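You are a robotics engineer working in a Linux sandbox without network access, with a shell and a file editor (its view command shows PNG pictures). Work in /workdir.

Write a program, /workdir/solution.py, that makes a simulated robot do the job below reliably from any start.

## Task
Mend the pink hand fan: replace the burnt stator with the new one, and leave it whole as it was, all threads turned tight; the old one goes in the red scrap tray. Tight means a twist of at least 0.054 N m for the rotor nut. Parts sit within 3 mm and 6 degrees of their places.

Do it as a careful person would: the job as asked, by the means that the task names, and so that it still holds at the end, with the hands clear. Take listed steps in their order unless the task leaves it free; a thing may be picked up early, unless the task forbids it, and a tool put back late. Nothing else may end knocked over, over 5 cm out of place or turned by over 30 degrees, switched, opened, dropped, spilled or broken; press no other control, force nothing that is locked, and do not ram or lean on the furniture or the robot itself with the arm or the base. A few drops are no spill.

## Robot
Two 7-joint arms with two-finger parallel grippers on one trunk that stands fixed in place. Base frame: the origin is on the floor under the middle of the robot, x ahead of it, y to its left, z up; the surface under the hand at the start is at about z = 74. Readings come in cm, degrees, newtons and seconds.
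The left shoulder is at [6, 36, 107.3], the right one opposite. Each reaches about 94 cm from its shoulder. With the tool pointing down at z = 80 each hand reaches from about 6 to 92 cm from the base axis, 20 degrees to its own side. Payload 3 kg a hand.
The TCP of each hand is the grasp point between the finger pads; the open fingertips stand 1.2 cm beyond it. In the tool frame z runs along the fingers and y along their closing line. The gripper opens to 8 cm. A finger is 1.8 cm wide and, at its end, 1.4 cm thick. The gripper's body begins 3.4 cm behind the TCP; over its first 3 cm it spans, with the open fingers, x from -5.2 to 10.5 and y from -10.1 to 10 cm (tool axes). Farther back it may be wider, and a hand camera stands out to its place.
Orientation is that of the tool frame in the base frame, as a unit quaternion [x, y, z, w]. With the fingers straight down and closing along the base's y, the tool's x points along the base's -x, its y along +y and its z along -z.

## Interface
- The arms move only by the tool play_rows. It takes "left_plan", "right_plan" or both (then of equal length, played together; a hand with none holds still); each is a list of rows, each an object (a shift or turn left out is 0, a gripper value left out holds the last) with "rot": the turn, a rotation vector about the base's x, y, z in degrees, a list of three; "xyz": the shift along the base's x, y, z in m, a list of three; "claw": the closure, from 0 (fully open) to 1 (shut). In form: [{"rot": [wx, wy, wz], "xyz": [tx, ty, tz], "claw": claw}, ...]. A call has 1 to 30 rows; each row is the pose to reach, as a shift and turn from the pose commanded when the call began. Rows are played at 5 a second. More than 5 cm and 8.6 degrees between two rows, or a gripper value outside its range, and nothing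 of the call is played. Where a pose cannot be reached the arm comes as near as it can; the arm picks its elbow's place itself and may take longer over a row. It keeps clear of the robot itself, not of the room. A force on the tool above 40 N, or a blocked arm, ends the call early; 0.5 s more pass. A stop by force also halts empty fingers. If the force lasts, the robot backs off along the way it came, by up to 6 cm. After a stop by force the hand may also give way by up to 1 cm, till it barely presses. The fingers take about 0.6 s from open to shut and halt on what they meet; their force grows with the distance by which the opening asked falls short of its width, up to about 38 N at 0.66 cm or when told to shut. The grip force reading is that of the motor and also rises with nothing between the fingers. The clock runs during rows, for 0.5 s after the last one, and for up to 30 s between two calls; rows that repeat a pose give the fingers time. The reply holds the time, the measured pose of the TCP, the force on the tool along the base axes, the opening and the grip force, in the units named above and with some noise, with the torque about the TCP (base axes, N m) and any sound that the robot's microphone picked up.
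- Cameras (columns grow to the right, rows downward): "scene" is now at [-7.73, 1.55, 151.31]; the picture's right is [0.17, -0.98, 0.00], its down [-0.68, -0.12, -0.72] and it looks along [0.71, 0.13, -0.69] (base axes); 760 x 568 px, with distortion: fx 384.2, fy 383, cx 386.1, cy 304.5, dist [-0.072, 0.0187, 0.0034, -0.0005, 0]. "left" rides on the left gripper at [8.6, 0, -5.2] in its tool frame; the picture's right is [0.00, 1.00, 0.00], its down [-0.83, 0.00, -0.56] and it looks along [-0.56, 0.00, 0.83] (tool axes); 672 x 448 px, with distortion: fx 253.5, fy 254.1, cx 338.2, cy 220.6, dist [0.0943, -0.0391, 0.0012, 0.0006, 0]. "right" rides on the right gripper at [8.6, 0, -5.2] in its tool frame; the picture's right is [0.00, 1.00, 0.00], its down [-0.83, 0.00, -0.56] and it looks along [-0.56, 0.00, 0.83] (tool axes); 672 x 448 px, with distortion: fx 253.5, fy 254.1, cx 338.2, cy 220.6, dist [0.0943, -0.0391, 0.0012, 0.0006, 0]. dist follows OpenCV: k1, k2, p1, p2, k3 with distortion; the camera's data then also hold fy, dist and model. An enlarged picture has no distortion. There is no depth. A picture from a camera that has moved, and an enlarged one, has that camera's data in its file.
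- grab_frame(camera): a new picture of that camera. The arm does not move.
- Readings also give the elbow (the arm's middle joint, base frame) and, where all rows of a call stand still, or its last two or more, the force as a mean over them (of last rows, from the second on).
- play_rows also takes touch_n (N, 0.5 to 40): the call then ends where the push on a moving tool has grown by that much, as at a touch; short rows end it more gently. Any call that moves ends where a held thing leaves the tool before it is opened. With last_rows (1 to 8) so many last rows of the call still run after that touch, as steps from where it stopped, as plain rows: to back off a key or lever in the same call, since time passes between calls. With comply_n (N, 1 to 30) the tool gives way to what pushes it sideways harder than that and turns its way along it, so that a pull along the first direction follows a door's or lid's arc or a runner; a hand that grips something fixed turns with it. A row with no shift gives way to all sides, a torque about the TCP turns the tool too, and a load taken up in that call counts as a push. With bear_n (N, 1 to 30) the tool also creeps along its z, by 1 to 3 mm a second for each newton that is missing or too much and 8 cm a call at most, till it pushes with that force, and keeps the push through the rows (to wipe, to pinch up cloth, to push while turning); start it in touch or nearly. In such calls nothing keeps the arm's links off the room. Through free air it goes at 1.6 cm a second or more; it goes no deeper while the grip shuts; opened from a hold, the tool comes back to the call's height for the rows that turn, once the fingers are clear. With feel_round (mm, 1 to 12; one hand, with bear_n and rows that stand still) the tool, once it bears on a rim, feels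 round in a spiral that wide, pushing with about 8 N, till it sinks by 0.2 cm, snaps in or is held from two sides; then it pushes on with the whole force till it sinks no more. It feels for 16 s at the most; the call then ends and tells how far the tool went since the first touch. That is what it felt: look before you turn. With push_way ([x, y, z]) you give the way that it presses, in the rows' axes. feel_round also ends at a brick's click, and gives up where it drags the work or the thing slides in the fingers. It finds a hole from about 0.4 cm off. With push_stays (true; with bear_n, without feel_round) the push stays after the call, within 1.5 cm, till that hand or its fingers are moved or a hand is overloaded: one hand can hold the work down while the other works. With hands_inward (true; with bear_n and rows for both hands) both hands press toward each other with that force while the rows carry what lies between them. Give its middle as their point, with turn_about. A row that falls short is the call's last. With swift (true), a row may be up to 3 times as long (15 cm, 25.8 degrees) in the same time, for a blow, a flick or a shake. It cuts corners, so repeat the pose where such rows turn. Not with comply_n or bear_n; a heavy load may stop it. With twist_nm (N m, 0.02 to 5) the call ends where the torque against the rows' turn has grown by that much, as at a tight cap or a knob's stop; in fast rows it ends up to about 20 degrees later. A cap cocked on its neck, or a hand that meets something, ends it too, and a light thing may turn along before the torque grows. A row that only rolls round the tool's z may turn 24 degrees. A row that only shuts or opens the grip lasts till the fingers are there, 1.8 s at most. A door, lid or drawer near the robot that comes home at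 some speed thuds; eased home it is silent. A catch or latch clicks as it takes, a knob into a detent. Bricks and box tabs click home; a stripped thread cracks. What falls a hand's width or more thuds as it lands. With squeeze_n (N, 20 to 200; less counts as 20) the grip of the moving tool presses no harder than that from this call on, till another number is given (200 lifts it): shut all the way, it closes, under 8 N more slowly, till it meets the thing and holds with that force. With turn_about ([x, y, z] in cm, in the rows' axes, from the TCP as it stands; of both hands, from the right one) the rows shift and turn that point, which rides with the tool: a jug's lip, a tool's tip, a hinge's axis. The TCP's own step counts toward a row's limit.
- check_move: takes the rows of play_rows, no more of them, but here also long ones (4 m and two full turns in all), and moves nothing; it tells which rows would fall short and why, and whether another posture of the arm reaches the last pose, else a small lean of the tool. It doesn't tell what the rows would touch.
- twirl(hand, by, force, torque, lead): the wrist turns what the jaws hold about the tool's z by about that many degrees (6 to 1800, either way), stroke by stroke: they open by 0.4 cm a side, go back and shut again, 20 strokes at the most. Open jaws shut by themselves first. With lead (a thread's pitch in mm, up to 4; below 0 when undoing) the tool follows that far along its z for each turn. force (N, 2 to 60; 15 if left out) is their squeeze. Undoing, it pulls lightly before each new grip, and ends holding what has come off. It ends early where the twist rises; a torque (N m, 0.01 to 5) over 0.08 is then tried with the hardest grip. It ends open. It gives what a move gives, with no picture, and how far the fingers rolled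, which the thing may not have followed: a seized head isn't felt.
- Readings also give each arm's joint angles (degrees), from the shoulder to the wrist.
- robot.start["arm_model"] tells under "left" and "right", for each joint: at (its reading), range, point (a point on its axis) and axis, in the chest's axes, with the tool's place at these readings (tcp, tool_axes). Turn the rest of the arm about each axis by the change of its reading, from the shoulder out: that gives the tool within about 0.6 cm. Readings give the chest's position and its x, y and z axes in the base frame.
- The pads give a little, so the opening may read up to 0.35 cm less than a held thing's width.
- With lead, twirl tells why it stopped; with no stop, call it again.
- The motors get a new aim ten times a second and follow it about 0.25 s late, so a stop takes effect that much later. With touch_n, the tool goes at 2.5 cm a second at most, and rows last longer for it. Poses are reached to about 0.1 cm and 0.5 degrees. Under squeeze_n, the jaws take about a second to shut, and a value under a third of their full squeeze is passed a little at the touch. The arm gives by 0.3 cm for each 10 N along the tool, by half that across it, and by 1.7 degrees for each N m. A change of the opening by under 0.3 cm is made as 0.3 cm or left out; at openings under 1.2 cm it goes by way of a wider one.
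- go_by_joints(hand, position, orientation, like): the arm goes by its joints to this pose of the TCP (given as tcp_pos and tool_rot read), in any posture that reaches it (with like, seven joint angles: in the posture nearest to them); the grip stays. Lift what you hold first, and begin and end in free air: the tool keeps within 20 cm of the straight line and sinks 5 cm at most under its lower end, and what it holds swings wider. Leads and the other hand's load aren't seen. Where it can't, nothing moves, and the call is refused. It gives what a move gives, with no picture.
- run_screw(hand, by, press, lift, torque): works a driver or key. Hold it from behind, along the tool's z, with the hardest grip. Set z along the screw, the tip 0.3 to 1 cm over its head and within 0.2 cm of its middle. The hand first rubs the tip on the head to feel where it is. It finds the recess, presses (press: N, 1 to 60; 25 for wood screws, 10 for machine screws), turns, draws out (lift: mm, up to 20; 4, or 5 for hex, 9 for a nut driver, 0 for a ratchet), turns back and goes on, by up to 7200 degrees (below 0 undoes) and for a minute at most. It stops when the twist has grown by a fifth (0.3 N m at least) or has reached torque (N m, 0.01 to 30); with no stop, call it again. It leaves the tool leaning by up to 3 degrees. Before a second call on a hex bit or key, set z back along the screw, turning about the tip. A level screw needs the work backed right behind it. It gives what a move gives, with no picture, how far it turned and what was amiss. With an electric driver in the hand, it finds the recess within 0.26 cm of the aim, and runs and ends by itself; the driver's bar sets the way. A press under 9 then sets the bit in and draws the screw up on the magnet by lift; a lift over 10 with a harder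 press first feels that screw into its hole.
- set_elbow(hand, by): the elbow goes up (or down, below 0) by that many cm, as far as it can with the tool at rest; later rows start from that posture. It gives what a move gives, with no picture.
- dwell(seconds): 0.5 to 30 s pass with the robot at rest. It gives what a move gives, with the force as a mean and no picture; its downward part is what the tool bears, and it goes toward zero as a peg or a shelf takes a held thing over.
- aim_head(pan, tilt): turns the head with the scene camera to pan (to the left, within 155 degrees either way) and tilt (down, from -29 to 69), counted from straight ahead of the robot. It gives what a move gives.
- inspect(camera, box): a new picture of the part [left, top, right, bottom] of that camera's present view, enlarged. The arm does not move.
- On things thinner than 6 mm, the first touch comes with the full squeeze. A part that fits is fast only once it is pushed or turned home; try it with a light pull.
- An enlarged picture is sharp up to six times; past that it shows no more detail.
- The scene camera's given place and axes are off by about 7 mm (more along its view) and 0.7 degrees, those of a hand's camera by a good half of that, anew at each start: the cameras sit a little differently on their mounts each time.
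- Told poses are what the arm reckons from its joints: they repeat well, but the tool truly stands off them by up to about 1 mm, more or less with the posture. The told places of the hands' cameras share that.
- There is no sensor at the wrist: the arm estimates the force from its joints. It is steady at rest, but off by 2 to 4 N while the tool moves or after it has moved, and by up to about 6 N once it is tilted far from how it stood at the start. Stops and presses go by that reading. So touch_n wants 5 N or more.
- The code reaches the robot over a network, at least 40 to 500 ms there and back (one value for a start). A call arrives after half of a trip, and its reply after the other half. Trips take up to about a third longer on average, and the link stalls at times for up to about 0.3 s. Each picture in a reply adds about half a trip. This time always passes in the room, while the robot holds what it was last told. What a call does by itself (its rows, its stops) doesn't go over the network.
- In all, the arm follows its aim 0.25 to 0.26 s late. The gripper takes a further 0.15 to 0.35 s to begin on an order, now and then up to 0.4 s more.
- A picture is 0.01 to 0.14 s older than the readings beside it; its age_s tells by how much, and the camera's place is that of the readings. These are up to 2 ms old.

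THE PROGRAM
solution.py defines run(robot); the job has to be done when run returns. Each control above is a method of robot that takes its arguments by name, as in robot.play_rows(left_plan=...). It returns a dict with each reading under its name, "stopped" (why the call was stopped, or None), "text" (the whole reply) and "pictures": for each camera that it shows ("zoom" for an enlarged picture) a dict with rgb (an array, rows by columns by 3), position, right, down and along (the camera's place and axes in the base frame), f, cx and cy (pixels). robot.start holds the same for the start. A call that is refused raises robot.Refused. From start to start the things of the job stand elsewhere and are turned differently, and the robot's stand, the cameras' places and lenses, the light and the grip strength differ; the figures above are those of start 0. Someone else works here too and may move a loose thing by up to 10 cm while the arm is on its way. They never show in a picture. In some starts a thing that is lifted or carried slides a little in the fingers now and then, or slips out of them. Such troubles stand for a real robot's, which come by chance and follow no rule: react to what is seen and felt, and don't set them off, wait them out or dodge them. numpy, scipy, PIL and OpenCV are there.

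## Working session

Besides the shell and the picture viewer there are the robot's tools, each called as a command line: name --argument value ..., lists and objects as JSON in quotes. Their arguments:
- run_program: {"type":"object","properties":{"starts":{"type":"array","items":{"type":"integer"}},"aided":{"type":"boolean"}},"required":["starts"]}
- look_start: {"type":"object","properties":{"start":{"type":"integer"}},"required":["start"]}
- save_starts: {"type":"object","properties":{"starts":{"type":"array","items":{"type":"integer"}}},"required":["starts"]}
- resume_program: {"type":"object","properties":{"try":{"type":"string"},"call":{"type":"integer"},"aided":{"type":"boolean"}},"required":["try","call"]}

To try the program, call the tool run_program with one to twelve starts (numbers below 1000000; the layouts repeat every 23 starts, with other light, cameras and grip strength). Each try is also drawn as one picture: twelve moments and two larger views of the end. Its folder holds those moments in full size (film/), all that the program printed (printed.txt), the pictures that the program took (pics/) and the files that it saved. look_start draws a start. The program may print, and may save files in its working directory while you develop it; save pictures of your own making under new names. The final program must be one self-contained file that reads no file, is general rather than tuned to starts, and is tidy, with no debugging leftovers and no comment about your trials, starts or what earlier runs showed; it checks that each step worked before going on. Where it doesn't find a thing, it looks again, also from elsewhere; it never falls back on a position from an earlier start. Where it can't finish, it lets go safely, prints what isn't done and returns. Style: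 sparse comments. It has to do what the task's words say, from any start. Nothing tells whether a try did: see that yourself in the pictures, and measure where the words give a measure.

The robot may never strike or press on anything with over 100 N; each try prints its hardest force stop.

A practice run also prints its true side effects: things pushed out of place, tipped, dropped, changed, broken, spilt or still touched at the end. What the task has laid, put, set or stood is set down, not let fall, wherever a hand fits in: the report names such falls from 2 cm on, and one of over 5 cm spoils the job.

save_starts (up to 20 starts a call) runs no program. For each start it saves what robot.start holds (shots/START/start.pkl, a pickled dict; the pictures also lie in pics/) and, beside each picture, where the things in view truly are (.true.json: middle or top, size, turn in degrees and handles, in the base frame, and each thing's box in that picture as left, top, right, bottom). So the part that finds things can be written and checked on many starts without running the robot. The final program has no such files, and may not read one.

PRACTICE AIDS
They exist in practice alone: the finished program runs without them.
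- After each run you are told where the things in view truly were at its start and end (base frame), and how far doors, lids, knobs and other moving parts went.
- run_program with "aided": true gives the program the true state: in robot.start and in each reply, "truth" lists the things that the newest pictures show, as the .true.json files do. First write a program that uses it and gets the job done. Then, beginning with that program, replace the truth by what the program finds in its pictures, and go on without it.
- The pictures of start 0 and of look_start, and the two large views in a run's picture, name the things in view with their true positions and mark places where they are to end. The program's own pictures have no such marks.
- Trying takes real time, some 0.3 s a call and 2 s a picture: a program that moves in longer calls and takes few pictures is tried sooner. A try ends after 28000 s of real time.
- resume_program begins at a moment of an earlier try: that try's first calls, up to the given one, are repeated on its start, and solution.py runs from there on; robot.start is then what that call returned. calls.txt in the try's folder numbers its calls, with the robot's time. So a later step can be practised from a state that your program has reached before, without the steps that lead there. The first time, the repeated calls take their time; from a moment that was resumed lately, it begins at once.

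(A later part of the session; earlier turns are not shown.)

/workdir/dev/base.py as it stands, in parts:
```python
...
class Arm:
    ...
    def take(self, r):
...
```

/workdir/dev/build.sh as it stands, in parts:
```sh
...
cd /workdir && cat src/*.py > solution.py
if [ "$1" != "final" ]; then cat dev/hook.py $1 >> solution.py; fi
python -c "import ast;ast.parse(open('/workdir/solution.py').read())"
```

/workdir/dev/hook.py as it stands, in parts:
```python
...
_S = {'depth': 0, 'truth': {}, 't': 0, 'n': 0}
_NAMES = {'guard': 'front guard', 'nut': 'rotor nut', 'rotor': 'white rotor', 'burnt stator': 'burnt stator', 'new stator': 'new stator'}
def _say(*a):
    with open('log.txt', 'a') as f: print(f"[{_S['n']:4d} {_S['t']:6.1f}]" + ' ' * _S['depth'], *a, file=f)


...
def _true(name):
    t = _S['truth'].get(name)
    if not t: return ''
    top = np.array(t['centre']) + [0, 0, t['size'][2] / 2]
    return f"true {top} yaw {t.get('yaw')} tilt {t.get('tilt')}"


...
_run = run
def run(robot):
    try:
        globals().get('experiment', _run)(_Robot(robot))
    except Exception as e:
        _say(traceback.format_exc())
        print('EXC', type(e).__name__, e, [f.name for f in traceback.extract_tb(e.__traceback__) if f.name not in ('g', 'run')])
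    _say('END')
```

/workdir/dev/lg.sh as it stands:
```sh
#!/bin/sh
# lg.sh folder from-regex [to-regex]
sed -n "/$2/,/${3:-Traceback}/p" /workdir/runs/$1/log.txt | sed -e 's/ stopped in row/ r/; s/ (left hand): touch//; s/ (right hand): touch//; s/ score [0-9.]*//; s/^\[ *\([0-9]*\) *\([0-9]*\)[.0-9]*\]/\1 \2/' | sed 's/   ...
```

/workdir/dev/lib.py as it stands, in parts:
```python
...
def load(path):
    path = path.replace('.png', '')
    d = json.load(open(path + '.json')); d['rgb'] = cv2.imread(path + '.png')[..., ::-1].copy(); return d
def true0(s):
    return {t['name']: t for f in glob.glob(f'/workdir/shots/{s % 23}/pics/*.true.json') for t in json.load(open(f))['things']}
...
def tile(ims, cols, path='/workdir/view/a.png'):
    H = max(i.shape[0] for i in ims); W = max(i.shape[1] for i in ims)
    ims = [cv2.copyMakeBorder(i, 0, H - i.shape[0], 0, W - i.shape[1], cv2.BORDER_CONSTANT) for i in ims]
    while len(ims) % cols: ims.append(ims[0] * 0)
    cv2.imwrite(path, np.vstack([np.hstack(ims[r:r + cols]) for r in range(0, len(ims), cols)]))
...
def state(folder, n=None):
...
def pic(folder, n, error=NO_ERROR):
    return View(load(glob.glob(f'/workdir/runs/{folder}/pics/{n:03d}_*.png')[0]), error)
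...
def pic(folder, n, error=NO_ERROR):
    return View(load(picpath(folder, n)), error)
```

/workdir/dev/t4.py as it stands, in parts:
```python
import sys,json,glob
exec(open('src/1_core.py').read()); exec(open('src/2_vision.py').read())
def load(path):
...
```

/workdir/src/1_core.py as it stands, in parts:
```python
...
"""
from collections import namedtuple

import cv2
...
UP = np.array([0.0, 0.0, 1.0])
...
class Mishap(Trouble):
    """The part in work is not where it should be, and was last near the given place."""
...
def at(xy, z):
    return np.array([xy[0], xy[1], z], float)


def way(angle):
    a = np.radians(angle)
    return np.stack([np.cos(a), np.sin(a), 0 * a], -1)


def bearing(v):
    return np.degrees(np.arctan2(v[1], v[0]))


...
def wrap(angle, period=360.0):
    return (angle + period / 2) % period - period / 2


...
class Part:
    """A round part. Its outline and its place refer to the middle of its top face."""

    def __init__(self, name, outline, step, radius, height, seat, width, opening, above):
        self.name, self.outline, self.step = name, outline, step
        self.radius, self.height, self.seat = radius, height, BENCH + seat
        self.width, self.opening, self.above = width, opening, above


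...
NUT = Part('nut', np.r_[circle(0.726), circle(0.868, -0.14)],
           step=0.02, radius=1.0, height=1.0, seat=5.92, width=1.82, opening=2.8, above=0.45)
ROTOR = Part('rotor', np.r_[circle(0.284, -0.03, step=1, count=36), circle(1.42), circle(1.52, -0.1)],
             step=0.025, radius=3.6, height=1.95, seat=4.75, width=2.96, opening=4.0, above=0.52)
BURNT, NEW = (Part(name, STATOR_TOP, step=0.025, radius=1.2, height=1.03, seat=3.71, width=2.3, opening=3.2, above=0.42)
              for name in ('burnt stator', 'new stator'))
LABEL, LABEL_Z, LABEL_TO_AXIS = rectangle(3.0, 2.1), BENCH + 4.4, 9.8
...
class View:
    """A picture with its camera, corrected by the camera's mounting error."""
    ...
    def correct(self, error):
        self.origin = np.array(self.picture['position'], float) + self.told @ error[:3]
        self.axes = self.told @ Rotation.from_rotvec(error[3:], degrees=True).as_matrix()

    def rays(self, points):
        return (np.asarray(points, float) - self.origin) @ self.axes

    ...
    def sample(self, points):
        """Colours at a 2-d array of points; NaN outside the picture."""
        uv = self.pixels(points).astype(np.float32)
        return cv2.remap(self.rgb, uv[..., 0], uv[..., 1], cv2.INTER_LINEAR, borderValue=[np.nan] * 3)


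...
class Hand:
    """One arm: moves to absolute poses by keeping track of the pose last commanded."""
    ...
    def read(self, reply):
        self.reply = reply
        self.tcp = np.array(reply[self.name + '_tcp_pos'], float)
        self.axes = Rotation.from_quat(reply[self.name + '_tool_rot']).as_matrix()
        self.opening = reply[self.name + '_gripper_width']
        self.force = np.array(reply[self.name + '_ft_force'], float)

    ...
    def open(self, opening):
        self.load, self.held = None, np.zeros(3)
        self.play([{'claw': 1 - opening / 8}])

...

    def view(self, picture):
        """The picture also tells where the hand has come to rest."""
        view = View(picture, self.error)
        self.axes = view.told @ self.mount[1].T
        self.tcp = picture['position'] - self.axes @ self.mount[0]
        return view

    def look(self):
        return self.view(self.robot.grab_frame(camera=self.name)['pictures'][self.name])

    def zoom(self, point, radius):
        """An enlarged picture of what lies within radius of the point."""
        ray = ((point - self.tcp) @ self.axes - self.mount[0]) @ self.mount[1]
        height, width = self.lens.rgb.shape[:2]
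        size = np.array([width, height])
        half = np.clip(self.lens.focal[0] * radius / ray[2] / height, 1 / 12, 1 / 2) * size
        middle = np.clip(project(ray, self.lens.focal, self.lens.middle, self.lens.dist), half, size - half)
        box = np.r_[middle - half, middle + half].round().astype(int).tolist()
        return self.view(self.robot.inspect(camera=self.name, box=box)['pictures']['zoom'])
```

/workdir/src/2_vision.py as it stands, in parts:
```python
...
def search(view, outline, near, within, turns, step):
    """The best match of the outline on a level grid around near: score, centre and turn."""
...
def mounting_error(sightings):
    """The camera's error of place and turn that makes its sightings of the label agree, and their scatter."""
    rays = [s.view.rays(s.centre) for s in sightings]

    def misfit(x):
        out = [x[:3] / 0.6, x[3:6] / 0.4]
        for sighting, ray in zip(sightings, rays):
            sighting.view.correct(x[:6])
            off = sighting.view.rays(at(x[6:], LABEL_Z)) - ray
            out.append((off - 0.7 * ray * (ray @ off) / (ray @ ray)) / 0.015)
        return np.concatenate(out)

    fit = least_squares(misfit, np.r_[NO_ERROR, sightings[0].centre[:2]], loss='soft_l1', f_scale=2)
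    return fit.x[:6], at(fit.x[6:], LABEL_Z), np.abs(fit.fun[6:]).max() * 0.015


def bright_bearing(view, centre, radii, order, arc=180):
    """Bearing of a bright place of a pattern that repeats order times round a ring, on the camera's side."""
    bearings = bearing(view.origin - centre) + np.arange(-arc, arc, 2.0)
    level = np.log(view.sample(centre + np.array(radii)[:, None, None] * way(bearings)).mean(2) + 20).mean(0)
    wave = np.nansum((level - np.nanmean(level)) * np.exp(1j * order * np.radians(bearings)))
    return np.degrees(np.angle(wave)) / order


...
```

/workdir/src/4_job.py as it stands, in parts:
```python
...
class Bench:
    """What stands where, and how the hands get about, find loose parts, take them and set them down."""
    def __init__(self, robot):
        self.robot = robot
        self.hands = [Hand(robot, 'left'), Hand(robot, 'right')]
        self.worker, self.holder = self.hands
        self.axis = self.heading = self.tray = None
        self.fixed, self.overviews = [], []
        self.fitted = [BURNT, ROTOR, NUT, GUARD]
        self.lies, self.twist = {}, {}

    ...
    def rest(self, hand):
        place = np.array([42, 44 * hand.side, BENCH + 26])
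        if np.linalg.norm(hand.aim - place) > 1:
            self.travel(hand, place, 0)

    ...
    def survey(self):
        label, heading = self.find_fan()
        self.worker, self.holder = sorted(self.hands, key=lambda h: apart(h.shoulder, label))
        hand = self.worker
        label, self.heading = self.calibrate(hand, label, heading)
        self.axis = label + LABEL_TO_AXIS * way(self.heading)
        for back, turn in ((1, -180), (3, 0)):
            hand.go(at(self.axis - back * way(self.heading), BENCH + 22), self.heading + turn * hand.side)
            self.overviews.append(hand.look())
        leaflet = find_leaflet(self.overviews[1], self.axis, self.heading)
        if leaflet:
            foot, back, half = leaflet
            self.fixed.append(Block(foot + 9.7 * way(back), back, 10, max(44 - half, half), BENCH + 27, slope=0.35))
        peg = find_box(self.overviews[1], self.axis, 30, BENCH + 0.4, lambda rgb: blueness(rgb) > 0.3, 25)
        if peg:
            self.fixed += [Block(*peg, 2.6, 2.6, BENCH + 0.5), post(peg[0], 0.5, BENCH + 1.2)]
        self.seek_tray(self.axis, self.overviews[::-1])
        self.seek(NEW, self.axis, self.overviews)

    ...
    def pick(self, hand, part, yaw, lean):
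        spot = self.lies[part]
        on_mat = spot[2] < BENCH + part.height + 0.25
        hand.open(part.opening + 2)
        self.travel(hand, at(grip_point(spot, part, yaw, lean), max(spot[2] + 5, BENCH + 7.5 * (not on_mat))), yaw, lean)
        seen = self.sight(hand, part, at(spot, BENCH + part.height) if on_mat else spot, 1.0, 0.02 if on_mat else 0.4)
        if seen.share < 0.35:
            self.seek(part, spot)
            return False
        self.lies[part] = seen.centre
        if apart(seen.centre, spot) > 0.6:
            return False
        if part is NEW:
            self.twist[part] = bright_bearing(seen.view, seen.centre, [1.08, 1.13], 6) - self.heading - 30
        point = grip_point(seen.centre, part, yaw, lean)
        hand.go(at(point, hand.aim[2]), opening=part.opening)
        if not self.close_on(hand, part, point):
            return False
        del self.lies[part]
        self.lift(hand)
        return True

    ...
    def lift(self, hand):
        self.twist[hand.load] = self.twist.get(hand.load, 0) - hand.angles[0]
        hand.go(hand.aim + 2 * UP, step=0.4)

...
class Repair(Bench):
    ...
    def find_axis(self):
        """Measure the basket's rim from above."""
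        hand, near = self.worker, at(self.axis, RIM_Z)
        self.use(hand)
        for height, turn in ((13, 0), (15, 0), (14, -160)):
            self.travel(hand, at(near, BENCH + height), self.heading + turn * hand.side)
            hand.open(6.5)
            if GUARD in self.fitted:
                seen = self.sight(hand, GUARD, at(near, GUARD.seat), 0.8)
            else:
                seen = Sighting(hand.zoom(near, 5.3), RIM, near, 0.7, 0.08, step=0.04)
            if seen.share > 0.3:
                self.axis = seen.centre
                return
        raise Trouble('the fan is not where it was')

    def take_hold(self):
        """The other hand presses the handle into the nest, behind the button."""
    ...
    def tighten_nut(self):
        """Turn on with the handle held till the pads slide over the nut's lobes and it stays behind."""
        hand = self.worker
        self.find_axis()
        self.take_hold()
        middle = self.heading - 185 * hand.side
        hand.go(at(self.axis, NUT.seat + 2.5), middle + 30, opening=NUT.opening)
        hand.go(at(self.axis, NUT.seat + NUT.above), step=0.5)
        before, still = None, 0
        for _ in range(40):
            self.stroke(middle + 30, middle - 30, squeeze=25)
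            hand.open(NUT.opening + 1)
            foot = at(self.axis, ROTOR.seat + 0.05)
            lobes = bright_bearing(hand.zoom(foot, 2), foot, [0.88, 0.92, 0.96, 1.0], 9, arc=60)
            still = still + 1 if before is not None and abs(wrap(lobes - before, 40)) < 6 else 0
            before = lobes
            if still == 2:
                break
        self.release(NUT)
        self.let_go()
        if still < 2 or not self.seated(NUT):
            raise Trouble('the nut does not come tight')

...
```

```bash
cd /workdir; python - <<'E'
import re
p='src/2_vision.py'; s=open(p).read()
s=s.replace("""    rays = [s.view.rays(s.centre) for s in sightings]

    def misfit(x):
        out = [x[:3] / 0.6, x[3:6] / 0.4]
        for sighting, ray in zip(sightings, rays):
            sighting.view.correct(x[:6])
            off = sighting.view.rays(at(x[6:], LABEL_Z)) - ray
""","""    views, rays = [copy.copy(s.view) for s in sightings], [s.view.rays(s.centre) for s in sightings]

    def misfit(x):
        out = [x[:3] / 0.6, x[3:6] / 0.4]
        for view, ray in zip(views, rays):
            view.correct(x[:6])
            off = view.rays(at(x[6:], LABEL_Z)) - ray
""")
open(p,'w').write(s)
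p='src/1_core.py'; s=open(p).read()
s=s.replace("from collections import namedtuple\n","import copy\nimport time\nfrom collections import namedtuple\n")
s=s.replace("""    def view(self, picture):
        \"\"\"The picture also tells where the hand has come to rest.\"\"\"
        view = View(picture, self.error)
""","""    def view(self, take):
        \"\"\"Take a picture once the hand has settled; it also tells where the hand has come to rest.\"\"\"
        time.sleep(0.3)
        picture = take()
        view = View(picture, self.error)
""")
s=s.replace("return self.view(self.robot.grab_frame(camera=self.name)['pictures'][self.name])","return self.view(lambda: self.robot.grab_frame(camera=self.name)['pictures'][self.name])")
s=s.replace("return self.view(self.robot.inspect(camera=self.name, box=box)['pictures']['zoom'])","return self.view(lambda: self.robot.inspect(camera=self.name, box=box)['pictures']['zoom'])")
open(p,'w').write(s)
E
dev/lg.sh 034_start108 survey END | head -150
```

```text
0 0 survey
0 0 find_fan
2 6 = find_fan ([59.75 1. 78.4 ], 0) 
2 6 calibrate left [59.75 1. 78.4 ] 0
15 25 = calibrate ([59.2 0.97 78.4 ], -0.04) 
19 33 seek_tray [69. 0.96 78.4 ] (view, view)
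19 33 seek new stator [69. 0.96 78.4 ] (view, view)
20 34 identify new stator [63.9 26.31 75.03] 1.50
22 37 = sight <[63.88 25.78 75.03] share 0.83> new stator true [63.9 25.8 75.15] yaw -20.0 tilt 0
22 37 = identify True 
22 37 = survey left axis [69. 0.96 78.4 ] head -0.0 err [-0.17 0.2 -0.3 0.24 0.07 0.05] tray (array([ 66.9 , -24.14, 74. ]), 90.0) fixed [(array([94.14, -7.84]), -8, np.float64(23.3)), (array([63. , 17.86]), 90, 2.6), (array([63. 
22 37 pop_guard
25 42 = sight <[69. 0.95 80.55] share 0.74> guard true [69. 1. 80.6] yaw -90.0 tilt 0
25 42 = find_axis [69. 0.95 80.55] true [64.8 1. 79.6] yaw -90.0 tilt 0
25 42 take_hold
32 66 ! r 12 [60.35, 1.0, 79.7] [1.8, 0.0, -1.8]
37 80 ! ['heard: pop'] [68.97, 0.92, 81.95] [-0.8, 0.5, -0.3]
38 83 ! r 9 [69.0, 0.94, 81.18] [-0.9, 2.9, 2.1]
40 86 let_go
45 101 lay_aside guard
45 101 lift_off guard
49 110 = sight <[69.07 0.93 80.58] share 0.39> guard true [69. 1. 80.7] yaw -90.0 tilt 0
49 110 = find_axis [69.07 0.93 80.58] true [64.9 1. 79.6] yaw -90.0 tilt 0
53 118 park left
55 125 ! r 13 [75.06, 16.98, 76.37] [-0.3, 0.8, 2.0]
57 127 lay_aside nut
57 127 lift_off nut
60 131 = find_axis [68.96 0.93 78.96] true [64.9 1. 79.6] yaw -90.0 tilt 0
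98 222 = nut_holds False 
99 224 park left
101 231 ! r 13 [55.02, 14.95, 75.44] [-1.9, 0.2, 1.4]
103 233 lay_aside rotor
103 233 lift_off rotor
106 238 = find_axis [69.03 0.92 78.98] true [64.9 0.9 79.6] yaw -90.0 tilt 0
110 245 park left
112 253 ! r 12 [53.08, 22.95, 76.54] [-1.9, 2.2, 2.4]
114 255 scrap burnt stator
114 255 = plan_scrap (-1.78, [ 66.4 -23.14 75.43], -30.04, 16) 
114 255 lift_off burnt stator
117 260 = find_axis [69.01 0.84 78.97] true [64.9 0.9 79.6] yaw -90.0 tilt 0
121 267 = plan_scrap (-1.78, [ 66.4 -23.14 75.43], -30.04, 16) 
125 278 ! r 15 [66.27, -23.09, 75.88] [-1.0, 0.5, 2.8]
130 285 = scrapped True 
130 285 fit new stator
130 285 bring new stator 60
133 289 = find_axis [69.05 0.82 78.96] true [64.9 0.9 79.6] yaw -90.0 tilt 0
133 289 fetch left new stator
133 289 pick left new stator -0.04 0
136 295 = sight <[63.89 25.79 75.04] share 0.71> new stator true [63.9 25.8 75.15] yaw -20.0 tilt 0
141 304 = sight <[63.91 25.76 77.12] share 0.63> new stator true [63.9 25.8 77.15] yaw -20.0 tilt 0
141 304 = in_hand 77.12 held [-0.02 -0.03 0.27]
143 309 slide_on new stator 77.71
145 317 ! r 15 [69.03, 0.86, 78.05] [-1.1, 0.6, 3.6]
146 317 = sight <[69.08 0.84 77.72] share 0.62> new stator true [69.1 0.9 77.75] yaw -29.0 tilt 0
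146 317 = in_hand 77.72 held [-0.02 -0.03 0.27]
146 317 = slide_on tcp [69.06 0.88 77.98] f [-1.1 0.6 3.6]
151 322 = sight <[69.03 0.82 77.74] share 0.64> new stator true [69.1 0.9 77.75] yaw -29.0 tilt 0
151 322 = seated True 
151 322 fit rotor
151 322 bring rotor 360
154 325 = find_axis [69.04 0.83 78.98] true [64.9 0.9 79.6] yaw -90.0 tilt 0
154 325 fetch left rotor
154 325 pick left rotor -0.04 0
157 330 = sight <[53.06 22.91 75.96] share 0.73> rotor true [53.2 22.9 76. ] yaw -101.0 tilt 0
162 339 = sight <[53.01 22.89 78.02] share 0.77> rotor true [53.2 22.9 78.1] yaw -101.0 tilt 0
162 339 = in_hand 78.02 held [-0. -0.02 0.43]
164 344 slide_on rotor 78.75
166 352 ! r 16 [69.09, 0.86, 79.24] [-1.7, 0.6, 1.5]
167 352 = sight <[69.08 0.82 78.77] share 0.53> rotor true [69.3 0.8 78.8] yaw -101.0 tilt 0
167 352 = in_hand 78.77 held [ 0.01 -0.02 0.42]
167 352 = slide_on tcp [69.08 0.84 79.19] f [-1.7 0.6 1.5]
172 357 = sight <[68.99 0.82 78.81] share 0.66> rotor true [69.2 0.8 78.8] yaw -101.0 tilt 0
172 357 = seated True 
172 357 screw_on nut
172 357 bring nut
175 360 = find_axis [68.98 0.83 78.97] true [64.9 0.9 79.6] yaw -90.0 tilt 0
175 360 fetch left nut
175 360 pick left nut -0.04 0
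178 366 = sight <[55.04 14.97 75.01] share 0.83> nut true [55.1 15. 75. ] yaw 90.0 tilt 0
183 374 = sight <[55.04 14.95 77.03] share 0.80> nut true [55.1 15. 77. ] yaw 90.0 tilt 0
183 374 = in_hand 77.03 held [ 0.03 -0.03 0.39]
185 379 slide_on nut 80.40
186 382 ! r 9 [68.96, 0.83, 80.87] [-2.7, 2.4, 2.7]
187 382 = sight <[68.94 0.79 80.44] share 0.78> nut true [69. 0.8 80.4] yaw 141.0 tilt 0
187 382 = in_hand 80.44 held [ 0.04 -0.03 0.38]
187 382 = slide_on tcp [68.94 0.84 80.82] f [-2.7 2.4 2.7]
191 389 = nut_holds True 
221 457 tighten_nut
224 464 = find_axis [68.92 0.8 78.98] true [64.8 0.9 79.6] yaw -91.0 tilt 0
224 464 take_hold
231 486 ! r 11 [60.28, 0.8, 79.69] [1.4, 0.3, -1.4]
266 539 let_go
274 557 = sight <[69.02 0.75 79.93] share 0.82> nut true [69. 0.8 79.9] yaw 138.0 tilt 0
274 557 = seated True 
274 557 snap_on guard
274 557 bring guard
278 567 = find_axis [68.96 0.74 78.96] true [64.8 0.9 79.6] yaw -91.0 tilt 0
278 567 fetch left guard
278 567 pick left guard -0.04 0
281 572 = sight <[74.99 16.95 75.88] share 0.72> guard true [75. 17. 76.] yaw -90.0 tilt 0
286 581 = sight <[75.06 16.93 77.94] share 0.58> guard true [75.1 17. 78. ] yaw -90.0 tilt 0
286 581 = in_hand 77.94 held [-0.01 -0.04 0.36]
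289 589 ! r 14 [68.96, 0.75, 81.13] [-1.6, -0.7, 1.6]
294 594 = sight <[68.97 0.71 80.7 ] share 0.67> guard true [69. 0.8 80.7] yaw -90.0 tilt 0
294 594 = seated True 
296 599 ! r 9 [68.95, 0.74, 81.92] [-1.3, -0.1, 1.7]
307 610 ! ['heard: snap'] [68.97, 0.72, 81.8] [-2.1, 1.7, 21.1]
311 615 = sight <[68.91 0.78 80.59] share 0.82> guard true [68.9 0.8 80.6] yaw -89.0 tilt 0
311 615 = seated True 
311 615 stand_back
312 621 END
```

```bash
cd /workdir; for f in 034_start20 034_start105 034_start101; do echo == $f; dev/lg.sh $f survey END | grep -i "raised\|rotor true\|heard\|recover\|seek\|END\|nut true\|guard true" | cut -c1-170; done; grep -i "rotor\|nut" runs/034_start108/printed.txt; python - <<'E'
exec(open('/workdir/dev/lib.py').read())
for k,t in true0(0).items(): print(k,{a:b for a,b in t.items() if a not in('name','box')})
E
```

```text
== 034_start20
19 30 seek_tray [73.99 0.95 78.4 ] (view, view)
19 30 seek new stator [73.99 0.95 78.4 ] (view, view)
25 37 = sight <[73.99 0.96 80.57] share 0.72> guard true [74. 1. 80.6] yaw -90.0 tilt 0
37 73 ! ['heard: pop'] [73.96, 0.9, 81.96] [0.1, 2.5, -1.0]
49 101 = sight <[74.13 0.9 80.56] share 0.35> guard true [74. 0.9 80.7] yaw -90.0 tilt 0
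183 367 = sight <[57.92 20.76 75.96] share 0.77> rotor true [58.1 20.8 76. ] yaw -91.0 tilt 0
188 375 = sight <[57.85 20.73 77.97] share 0.83> rotor true [58. 20.7 78. ] yaw -91.0 tilt 0
193 387 = sight <[73.87 0.81 78.79] share 0.58> rotor true [74.1 0.8 78.8] yaw -91.0 tilt 0
198 392 = sight <[73.86 0.85 78.82] share 0.68> rotor true [74.1 0.8 78.8] yaw -91.0 tilt 0
204 400 = sight <[75.81 14.79 75.01] share 0.74> nut true [75.9 14.8 75. ] yaw 81.0 tilt 0
209 407 = sight <[75.81 14.76 77.08] share 0.81> nut true [75.9 14.8 77. ] yaw 81.0 tilt 0
213 414 = sight <[73.8 0.82 80.45] share 0.78> nut true [73.8 0.9 80.4] yaw 103.0 tilt 0
300 583 = sight <[73.88 0.88 79.95] share 0.73> nut true [73.8 0.9 79.9] yaw 102.0 tilt 0
307 598 = sight <[75.99 26.79 75.9 ] share 0.62> guard true [76. 26.8 76. ] yaw -90.0 tilt 0
312 606 = sight <[75.93 26.72 78. ] share 0.47> guard true [76. 26.7 78. ] yaw -90.0 tilt 0
320 619 = sight <[73.8 0.9 80.73] share 0.63> guard true [73.8 0.9 80.7] yaw -90.0 tilt 0
335 636 ! ['heard: snap'] [73.77, 0.91, 81.8] [-3.6, 1.1, 22.0]
339 640 = sight <[73.84 0.89 80.6 ] share 0.62> guard true [73.9 0.9 80.6] yaw -91.0 tilt 0
340 646 END
== 034_start105
19 34 seek_tray [63.93 16.04 78.4 ] (view, view)
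19 34 seek new stator [63.93 16.04 78.4 ] (view, view)
25 43 = sight <[63.96 15.99 80.51] share 0.82> guard true [64. 16. 80.6] yaw -90.0 tilt 0
37 80 ! ['heard: pop'] [63.95, 15.99, 81.96] [-1.1, -1.4, 0.6]
49 109 = sight <[63.95 15.99 80.56] share 0.90> guard true [64. 16. 80.7] yaw -90.0 tilt 0
157 338 = sight <[63.83 42.04 75.92] share 0.84> rotor true [64.1 42. 76. ] yaw -90.0 tilt 0
162 347 = sight <[63.91 42.04 77.89] share 0.85> rotor true [64.1 42. 78. ] yaw -90.0 tilt 0
167 362 = sight <[63.93 15.99 78.69] share 0.64> rotor true [64.1 16. 78.8] yaw -90.0 tilt 0
172 367 = sight <[63.92 16.01 78.67] share 0.73> rotor true [64.1 16. 78.8] yaw -90.0 tilt 0
178 377 = sight <[49.9 27.95 74.99] share 0.79> nut true [50. 27.9 75. ] yaw 89.0 tilt 0
183 386 = sight <[49.92 27.93 76.96] share 0.81> nut true [50. 27.9 77.1] yaw 89.0 tilt 0
187 394 = sight <[63.89 16.09 80.32] share 0.82> nut true [63.9 16.1 80.4] yaw 170.0 tilt 0
286 595 = sight <[63.83 16.02 79.91] share 0.81> nut true [63.9 16. 79.9] yaw 169.0 tilt 0
293 611 = sight <[69.99 31.99 75.85] share 0.76> guard true [70. 32. 76.] yaw -90.0 tilt 0
298 620 = sight <[70.08 31.99 77.86] share 0.57> guard true [70.1 32. 78. ] yaw -90.0 tilt 0
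306 635 = sight <[63.9 15.98 80.61] share 0.78> guard true [63.9 16. 80.7] yaw -90.0 tilt 0
319 653 ! ['heard: snap'] [63.92, 16.05, 81.76] [-3.1, 1.9, 22.4]
323 657 = sight <[63.95 16.08 80.46] share 0.78> guard true [64. 16.1 80.6] yaw -90.0 tilt 0
324 662 END
== 034_start101
19 30 seek_tray [73.95 15.93 78.4 ] (view, view)
19 30 seek new stator [73.95 15.93 78.4 ] (view, view)
25 38 = sight <[73.96 15.9 80.54] share 0.80> guard true [74. 16. 80.6] yaw -90.0 tilt 0
37 72 ! ['heard: pop'] [73.92, 15.87, 81.98] [1.3, 0.3, -1.3]
49 99 = sight <[74.06 15.93 80.58] share 0.48> guard true [74. 16. 80.7] yaw -90.0 tilt 0
157 303 = sight <[73.93 41.91 75.96] share 0.88> rotor true [74.1 42. 76. ] yaw -90.0 tilt 0
162 310 = sight <[73.95 41.95 78. ] share 0.86> rotor true [74.1 42. 78. ] yaw -90.0 tilt 0
167 324 = sight <[73.92 15.75 78.76] share 0.63> rotor true [74.1 15.8 78.8] yaw -90.0 tilt 0
172 329 = sight <[73.89 15.75 78.77] share 0.78> rotor true [74.1 15.8 78.8] yaw -90.0 tilt 0
178 336 = sight <[68. 3.81 75.01] share 0.81> nut true [68. 3.9 75. ] yaw 90.0 tilt 0
183 344 = sight <[68.06 3.74 77. ] share 0.84> nut true [68.1 3.8 77. ] yaw 91.0 tilt 0
187 350 = sight <[73.89 15.65 80.47] share 0.83> nut true [73.9 15.8 80.4] yaw 100.0 tilt 1
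286 526 = sight <[73.97 15.71 79.96] share 0.81> nut true [74. 15.8 79.9] yaw 97.0 tilt 0
293 541 = sight <[55.97 31.83 75.91] share 0.85> guard true [56. 31.9 76. ] yaw -90.0 tilt 0
298 548 = sight <[55.98 31.8 77.94] share 0.52> guard true [56. 31.8 78. ] yaw -90.0 tilt 0
306 561 = sight <[73.89 15.7 80.69] share 0.77> guard true [73.9 15.8 80.7] yaw -90.0 tilt 0
319 576 ! ['heard: snap'] [73.96, 15.71, 81.78] [-3.4, 1.5, 21.8]
323 579 = sight <[73.86 15.77 80.58] share 0.80> guard true [73.9 15.8 80.6] yaw -90.0 tilt 0
324 585 END
new stator {'centre': [55.9, 39.3, 74.6], 'size': [2.4, 2.4, 1.1], 'yaw': -10.0, 'tilt': 0, 'foot_top_z': [74.0, 75.1]}
white rotor {'centre': [74.2, 16.0, 77.8], 'size': [7.1, 7.2, 2.0], 'yaw': -90.0, 'tilt': 0, 'foot_top_z': [76.8, 78.8]}
front guard {'centre': [74.0, 16.0, 79.6], 'size': [9.2, 9.2, 2.0], 'yaw': -90.0, 'tilt': 0, 'foot_top_z': [78.6, 80.6]}
rework scrap {'top': [72.0, -9.0, 74.4], 'size': [12.4, 9.4], 'yaw': -90.0}
red scrap tray {'centre': [72.0, -9.0, 75.5], 'size': [13.0, 10.0, 3.0], 'yaw': -90.0, 'tilt': 0, 'foot_top_z': [74.0, 77.0]}
spare part peg {'centre': [68.0, 33.0, 74.6], 'size': [5.0, 5.0, 1.2], 'yaw': -90.0, 'tilt': 0, 'foot_top_z': [74.0, 75.2]}
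pink hand fan {'centre': [69.9, 16.0, 77.2], 'size': [9.2, 17.5, 4.8], 'yaw': -90.0, 'tilt': 0, 'foot_top_z': [74.8, 79.6]}
```

```bash
cd /workdir; cat > dev/t21.py <<'E'
exec(open('/workdir/dev/lib.py').read())
ims=[]
for folder,calls,cs in (('034_start108',(60,106,157,224),([68.96,.93],[69.03,.92],[53.06,22.91],[68.92,.8])),):
    job=state(folder)
    for n,c in zip(calls,cs):
        v=pic(folder,n,job.worker.error)
        ims.append(v.picture['rgb'][...,::-1])
tile(ims,2)
E
python dev/t21.py
```

```text
(no output)
```

View /workdir/view/a.png

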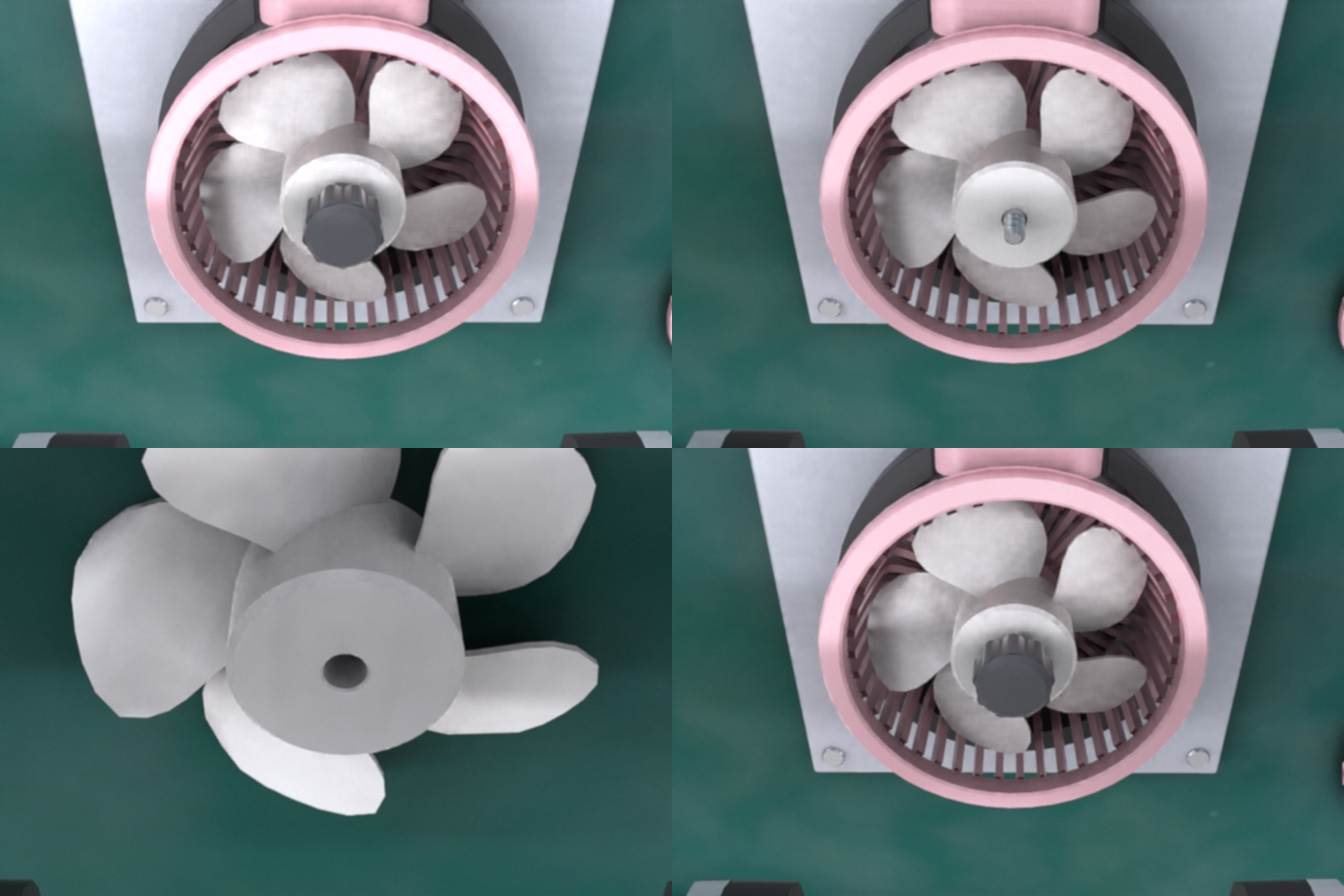

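```bash
cd /workdir; cat > dev/t22.py <<'E'
exec(open('/workdir/dev/lib.py').read())
for folder in ('034_start108','034_start20','034_start105','034_start101'):
    job=state(folder); log=open(f'/workdir/runs/{folder}/log.txt').read().split('\n')
    print(folder)
    for i,l in enumerate(log):
        m=re.match(r'\[\s*(\d+).*= find_axis\s+\[([^\]]*)\]',l)
        r=re.match(r'\[\s*(\d+).*= sight <\[([^\]]*)\].*rotor true.*yaw (\S+)',l)
        if m and re.search('lift_off (nut|rotor)|tighten|bring (nut|guard)',log[i-1]): n=int(m[1]); c=at(np.fromstring(m[2],sep=' '),ROTOR.seat); tag=log[i-1][14:]
        elif r: n=int(r[1]); c=np.fromstring(r[2],sep=' '); tag='sight '+r[3]+' z %.1f'%c[2]
        else: continue
        v=pic(folder,n,job.worker.error)
        print(n,tag,[round(bright_bearing(v,c-d*UP,rr,5),1) for d,rr in ((1.3,[2.4,2.7,3.0]),(1.3,[2.8,3.0,3.2]),(1.0,[2.4,2.7,3.0]),(1.6,[2.4,2.7,3.0]))])
E
python dev/t22.py
```

```text
034_start108
60  lift_off nut [np.float64(-3.6), np.float64(-0.9), np.float64(-1.2), np.float64(-6.8)]
106  lift_off rotor [np.float64(-2.8), np.float64(-0.7), np.float64(-0.9), np.float64(-5.0)]
157 sight -101.0 z 76.0 [np.float64(-15.4), np.float64(-13.1), np.float64(-11.3), np.float64(-20.4)]
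162 sight -101.0 z 78.0 [np.float64(-29.5), np.float64(-14.1), np.float64(-8.0), np.float64(-31.3)]
167 sight -101.0 z 78.8 [np.float64(-6.6), np.float64(-3.1), np.float64(1.2), np.float64(-28.3)]
172 sight -101.0 z 78.8 [np.float64(-12.8), np.float64(-11.4), np.float64(-8.8), np.float64(-18.4)]
175  bring nut [np.float64(-14.2), np.float64(-12.5), np.float64(-12.2), np.float64(-17.1)]
224 tighten_nut [np.float64(-17.8), np.float64(-15.0), np.float64(-14.7), np.float64(-21.1)]
278  bring guard [np.float64(-18.0), np.float64(-15.3), np.float64(-14.9), np.float64(-21.3)]
034_start20
60  lift_off nut [np.float64(-4.6), np.float64(-1.8), np.float64(-2.3), np.float64(-6.9)]
106  lift_off rotor [np.float64(-3.8), np.float64(-1.6), np.float64(-1.9), np.float64(-5.5)]
183 sight -91.0 z 76.0 [np.float64(-5.1), np.float64(-2.8), np.float64(-1.8), np.float64(-9.5)]
188 sight -91.0 z 78.0 [np.float64(-27.7), np.float64(-6.6), np.float64(16.4), np.float64(-23.9)]
193 sight -91.0 z 78.8 [np.float64(-0.8), np.float64(-0.5), np.float64(7.8), np.float64(-22.4)]
198 sight -91.0 z 78.8 [np.float64(-1.7), np.float64(0.7), np.float64(0.6), np.float64(-5.3)]
201  bring nut [np.float64(-3.7), np.float64(-1.5), np.float64(-1.8), np.float64(-5.5)]
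250 tighten_nut [np.float64(-4.1), np.float64(-1.6), np.float64(-1.8), np.float64(-6.4)]
304  bring guard [np.float64(-4.0), np.float64(-1.5), np.float64(-1.8), np.float64(-6.1)]
034_start105
60  lift_off nut [np.float64(-2.7), np.float64(0.0), np.float64(-0.2), np.float64(-4.9)]
106  lift_off rotor [np.float64(-2.2), np.float64(0.4), np.float64(0.0), np.float64(-4.0)]
157 sight -90.0 z 75.9 [np.float64(-2.3), np.float64(-0.3), np.float64(0.4), np.float64(-6.0)]
162 sight -90.0 z 77.9 [np.float64(1.7), np.float64(0.9), np.float64(5.5), np.float64(-22.2)]
167 sight -90.0 z 78.7 [np.float64(3.4), np.float64(3.8), np.float64(4.4), np.float64(-15.5)]
172 sight -90.0 z 78.7 [np.float64(-0.1), np.float64(1.7), np.float64(1.8), np.float64(-2.9)]
175  bring nut [np.float64(-2.2), np.float64(0.2), np.float64(0.0), np.float64(-4.0)]
224 tighten_nut [np.float64(-3.2), np.float64(-0.4), np.float64(-0.8), np.float64(-5.3)]
290  bring guard [np.float64(-3.2), np.float64(-0.5), np.float64(-0.8), np.float64(-5.5)]
034_start101
60  lift_off nut [np.float64(-3.5), np.float64(-0.9), np.float64(-1.3), np.float64(-6.4)]
106  lift_off rotor [np.float64(-3.1), np.float64(-0.8), np.float64(-1.0), np.float64(-5.0)]
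157 sight -90.0 z 76.0 [np.float64(-3.1), np.float64(-0.8), np.float64(0.1), np.float64(-8.0)]
162 sight -90.0 z 78.0 [np.float64(8.2), np.float64(-1.1), np.float64(7.0), np.float64(-28.8)]
167 sight -90.0 z 78.8 [np.float64(3.0), np.float64(2.3), np.float64(5.0), np.float64(-30.1)]
172 sight -90.0 z 78.8 [np.float64(-0.8), np.float64(2.1), np.float64(1.5), np.float64(-4.0)]
175  bring nut [np.float64(-3.0), np.float64(-0.8), np.float64(-1.0), np.float64(-4.9)]
224 tighten_nut [np.float64(-4.5), np.float64(-2.1), np.float64(-2.6), np.float64(-7.4)]
290  bring guard [np.float64(-4.6), np.float64(-2.1), np.float64(-2.4), np.float64(-7.5)]
```

```bash
cd /workdir; for f in runs/02[6-8]_start*; do echo $f $(grep -o "guard true.*" $f/log.txt | sed 's/guard true//; s/tilt.*//' | tail -5 | tr -s ' ' | tr '\n' '|'); done 2>/dev/null | cut -c1-260; cat > dev/t21.py <<'E'
exec(open('/workdir/dev/lib.py').read())
job=state('034_start108')
tile([pic('034_start108',n,job.worker.error).picture['rgb'][...,::-1] for n in (25,281,49,311)],2)
E
python dev/t21.py
```

```text
runs/026_start0 [74. 16. 80.6] yaw -90.0 |
runs/026_start1 [69. 6. 80.6] yaw -90.0 |
runs/026_start19 [74. 6. 80.6] yaw -90.0 |
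runs/027_start1 [69. 6. 80.6] yaw -90.0 |
runs/027_start13 [64. 16. 80.6] yaw -90.0 |
runs/027_start14 [64. -4. 80.6] yaw -90.0 |
runs/027_start17 [74. -4. 80.6] yaw -90.0 |
runs/027_start19 [74. 6. 80.6] yaw -90.0 |
runs/027_start2 [79. 16. 80.6] yaw -90.0 |
runs/027_start3 [79. -4. 80.6] yaw -90.0 |
runs/027_start8 [64. 6. 80.6] yaw -90.0 |
runs/028_start100 [64. 6. 80.6] yaw -90.0 | [70.1 22. 76. ] yaw 90.0 | [63.9 6. 87.6] yaw -89.0 |
runs/028_start101 [74. 16. 80.6] yaw -90.0 | [56.2 38.3 76. ] yaw 90.0 | [56.2 40.6 76. ] yaw 91.0 | [56.2 40.6 76. ] yaw 91.0 | [74.1 15.9 87.6] yaw -89.0 |
runs/028_start102 [79. 16. 80.6] yaw -90.0 | [83. 40. 76.] yaw 93.0 | [78.9 15.9 87.6] yaw -84.0 |
runs/028_start103 [69. 1. 80.6] yaw -90.0 | [51.7 20.1 76. ] yaw 85.0 | [53.4 26.4 76. ] yaw 88.0 | [53.4 26.4 76. ] yaw 88.0 | [68.6 1. 87.6] yaw -92.0 |
runs/028_start104 [79. 16. 80.6] yaw -90.0 | [61.2 32. 76. ] yaw 90.0 | [79.3 16. 87.5] yaw -90.0 |
runs/028_start105 [64. 16. 80.6] yaw -90.0 |
runs/028_start106 [64. -4. 80.6] yaw -90.0 | [ 48.2 -20. 76. ] yaw 90.0 | [64. -3.7 87.6] yaw -90.0 |
runs/028_start107 [69. 16. 80.6] yaw -90.0 | [72.9 40. 76. ] yaw 90.0 | [69. 15.8 87.6] yaw -90.0 |
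runs/028_start108 [69. 1. 80.6] yaw -90.0 |
runs/028_start109 [74. -4. 80.6] yaw -90.0 | [ 58.2 -20. 76. ] yaw 90.0 | [74.2 -4. 87.6] yaw -90.0 |
runs/028_start110 [79. 11. 80.6] yaw -90.0 | [82.9 35.1 76. ] yaw 90.0 | [78.8 11. 87.6] yaw -90.0 |
runs/028_start111 [74. 6. 80.6] yaw -90.0 | [80.2 21.9 76. ] yaw 90.0 | [73.9 5.8 87.5] yaw -95.0 |
```

View /workdir/view/a.png

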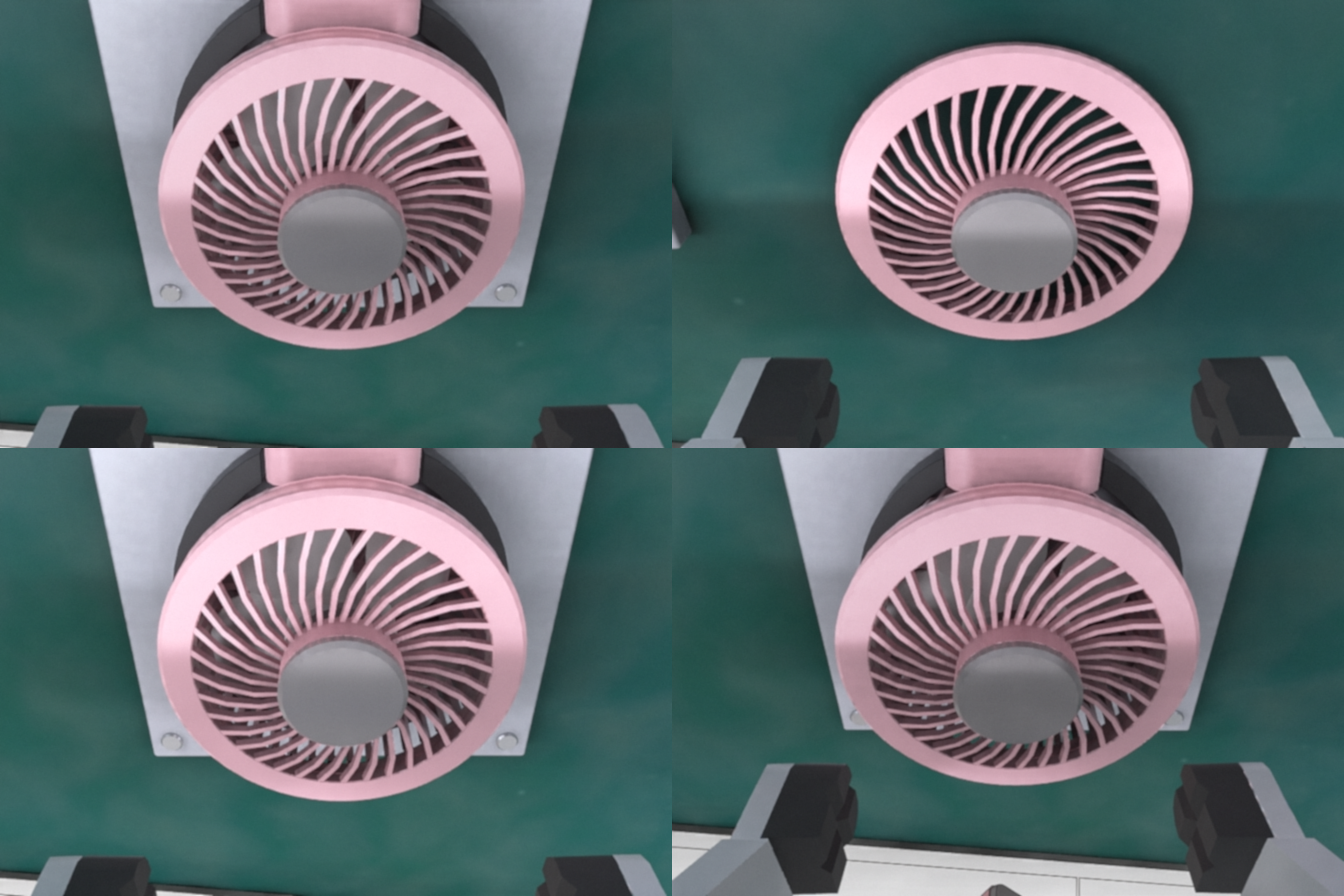

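```bash
cd /workdir; python - <<'E'
p='src/1_core.py'; s=open(p).read()
s=s.replace('''    """A round part. Its outline and its place refer to the middle of its top face."""

    def __init__(self, name, outline, step, radius, height, seat, width, opening, above):
        self.name, self.outline, self.step = name, outline, step
''','''    """A round part. Its outline and its place refer to the middle of its top face.
    A pattern (depth under the top, radii, repeats in a turn) shows how it is turned."""

    def __init__(self, name, outline, step, radius, height, seat, width, opening, above, pattern=None):
        self.name, self.outline, self.step, self.pattern = name, outline, step, pattern
''')
s=s.replace("width=2.96, opening=4.0, above=0.52)","width=2.96, opening=4.0, above=0.52,\n             pattern=(1.3, [2.8, 3.0, 3.2], 5))")
s=s.replace("""width=2.3, opening=3.2, above=0.42)
              for name""","""width=2.3, opening=3.2, above=0.42,
                   pattern=(0, [1.08, 1.13], 6)) for name""")
open(p,'w').write(s)
p='src/2_vision.py'; s=open(p).read()
s=s.replace('''def bright_bearing(view, centre, radii, order, arc=180):
    """Bearing of a bright place of a pattern that repeats order times round a ring, on the camera's side."""
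    bearings = bearing(view.origin - centre) + np.arange(-arc, arc, 2.0)
    level = np.log(view.sample(centre + np.array(radii)[:, None, None] * way(bearings)).mean(2) + 20).mean(0)
''','''def bright_bearing(view, top, depth, radii, order, arc=180):
    """Bearing of a bright place of a pattern that repeats order times round a ring, on the camera's side."""
    bearings = bearing(view.origin - top) + np.arange(-arc, arc, 2.0)
    level = np.log(view.sample(top - depth * UP + np.array(radii)[:, None, None] * way(bearings)).mean(2) + 20).mean(0)
''')
open(p,'w').write(s)
p='src/4_job.py'; s=open(p).read()
s=s.replace("self.lies, self.twist = {}, {}","self.lies, self.marks, self.twist = {}, {}, dict.fromkeys(self.fitted + [NEW], 0.0)")
s=s.replace("""        if part is NEW:
            self.twist[part] = bright_bearing(seen.view, seen.centre, [1.08, 1.13], 6) - self.heading - 30
""","""        if part in self.marks:
            turned = bright_bearing(seen.view, seen.centre, *part.pattern) - self.marks[part]
            self.twist[part] += wrap(turned - self.twist[part], 360 / part.pattern[2])
""")
s=s.replace("self.twist[hand.load] = self.twist.get(hand.load, 0) - hand.angles[0]","self.twist[hand.load] -= hand.angles[0]")
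s=s.replace("""        self.axis = label + LABEL_TO_AXIS * way(self.heading)
""","""        self.axis, self.marks[NEW] = label + LABEL_TO_AXIS * way(self.heading), self.heading + 30
""")
s=s.replace("""                self.axis = seen.centre
                return
""","""                self.axis = seen.centre
                if self.fitted[-1:] == [NUT] and ROTOR not in self.marks:
                    self.marks[ROTOR] = bright_bearing(seen.view, at(self.axis, ROTOR.seat), *ROTOR.pattern)
                return
""")
s=s.replace("bright_bearing(hand.zoom(foot, 2), foot, [0.88","bright_bearing(hand.zoom(foot, 2), foot, 0, [0.88")
open(p,'w').write(s)

p='dev/hook.py'; s=open(p).read()
s=s.replace("""    _say('END')""","""    T = _S['truth']
    if 'pink hand fan' in T:
        f = T['pink hand fan']; ax = np.array(f['centre']) + 4.15 * way(f['yaw'] + 90)
        _say('FINAL', ' | '.join(f"{k[:9]} {np.round(np.array(T[k]['centre']) - at(ax, 0), 1)} {T[k]['yaw'] - f['yaw']:.0f} t{T[k]['tilt']}" for k in _NAMES.values() if k in T))
    _say('END')""")
open(p,'w').write(s)
E
cat > dev/xdrop.py <<'E'

# drop injector
_D = {'count': {}, 'rng': None, 'p': 0.7, 'limit': 1, 'phase': None}
_play = Hand.play
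_travel = Bench.travel


def _tr(self, hand, *a, **k):
    _D['carry'] = (hand.load.name, len(self.fitted), BURNT in self.fitted) if hand.load else None
    try:
        return _travel(self, hand, *a, **k)
    finally:
        _D['carry'] = None
Bench.travel = _tr


def _pl(self, rows, **o):
    key = _D.get('carry')
    if self.load and key and len(rows) > 5 and _D['count'].get(key, 0) < _D['limit'] and _D['rng'].random() < _D['p']:
        _D['count'][key] = _D['count'].get(key, 0) + 1
        cut = int(_D['rng'].integers(0, len(rows) - 2))
        part = self.load
        rows = [dict(r) for r in rows[:cut + 4]]
        for r in rows[cut:]: r['claw'] = 1 - (part.width + 0.6) / 8
        self.read(self.robot.play_rows(**{self.name + '_plan': rows}))
        self.read(self.robot.play_rows(**{self.name + '_plan': [{}] * 3 + [{'claw': 1.0}] * 3}))
        self.load = None
        self.aim, self.aim_axes = self.tcp, self.axes
        self.robot.grab_frame(camera='scene')
        _say('DROP', part.name, 'hand', self.tcp, _true(_NAMES[part.name]))
        raise Mishap(f'the {part.name} slipped out of the fingers', self.tcp)
    return _play(self, rows, **o)
Hand.play = _pl


def experiment(robot):
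    _D['rng'] = np.random.default_rng(int(robot.start['pictures']['scene']['rgb'].astype(np.int64).sum()))
    _run(robot)
E
dev/build.sh dev/xdrop.py
```

```text
(no output)
```

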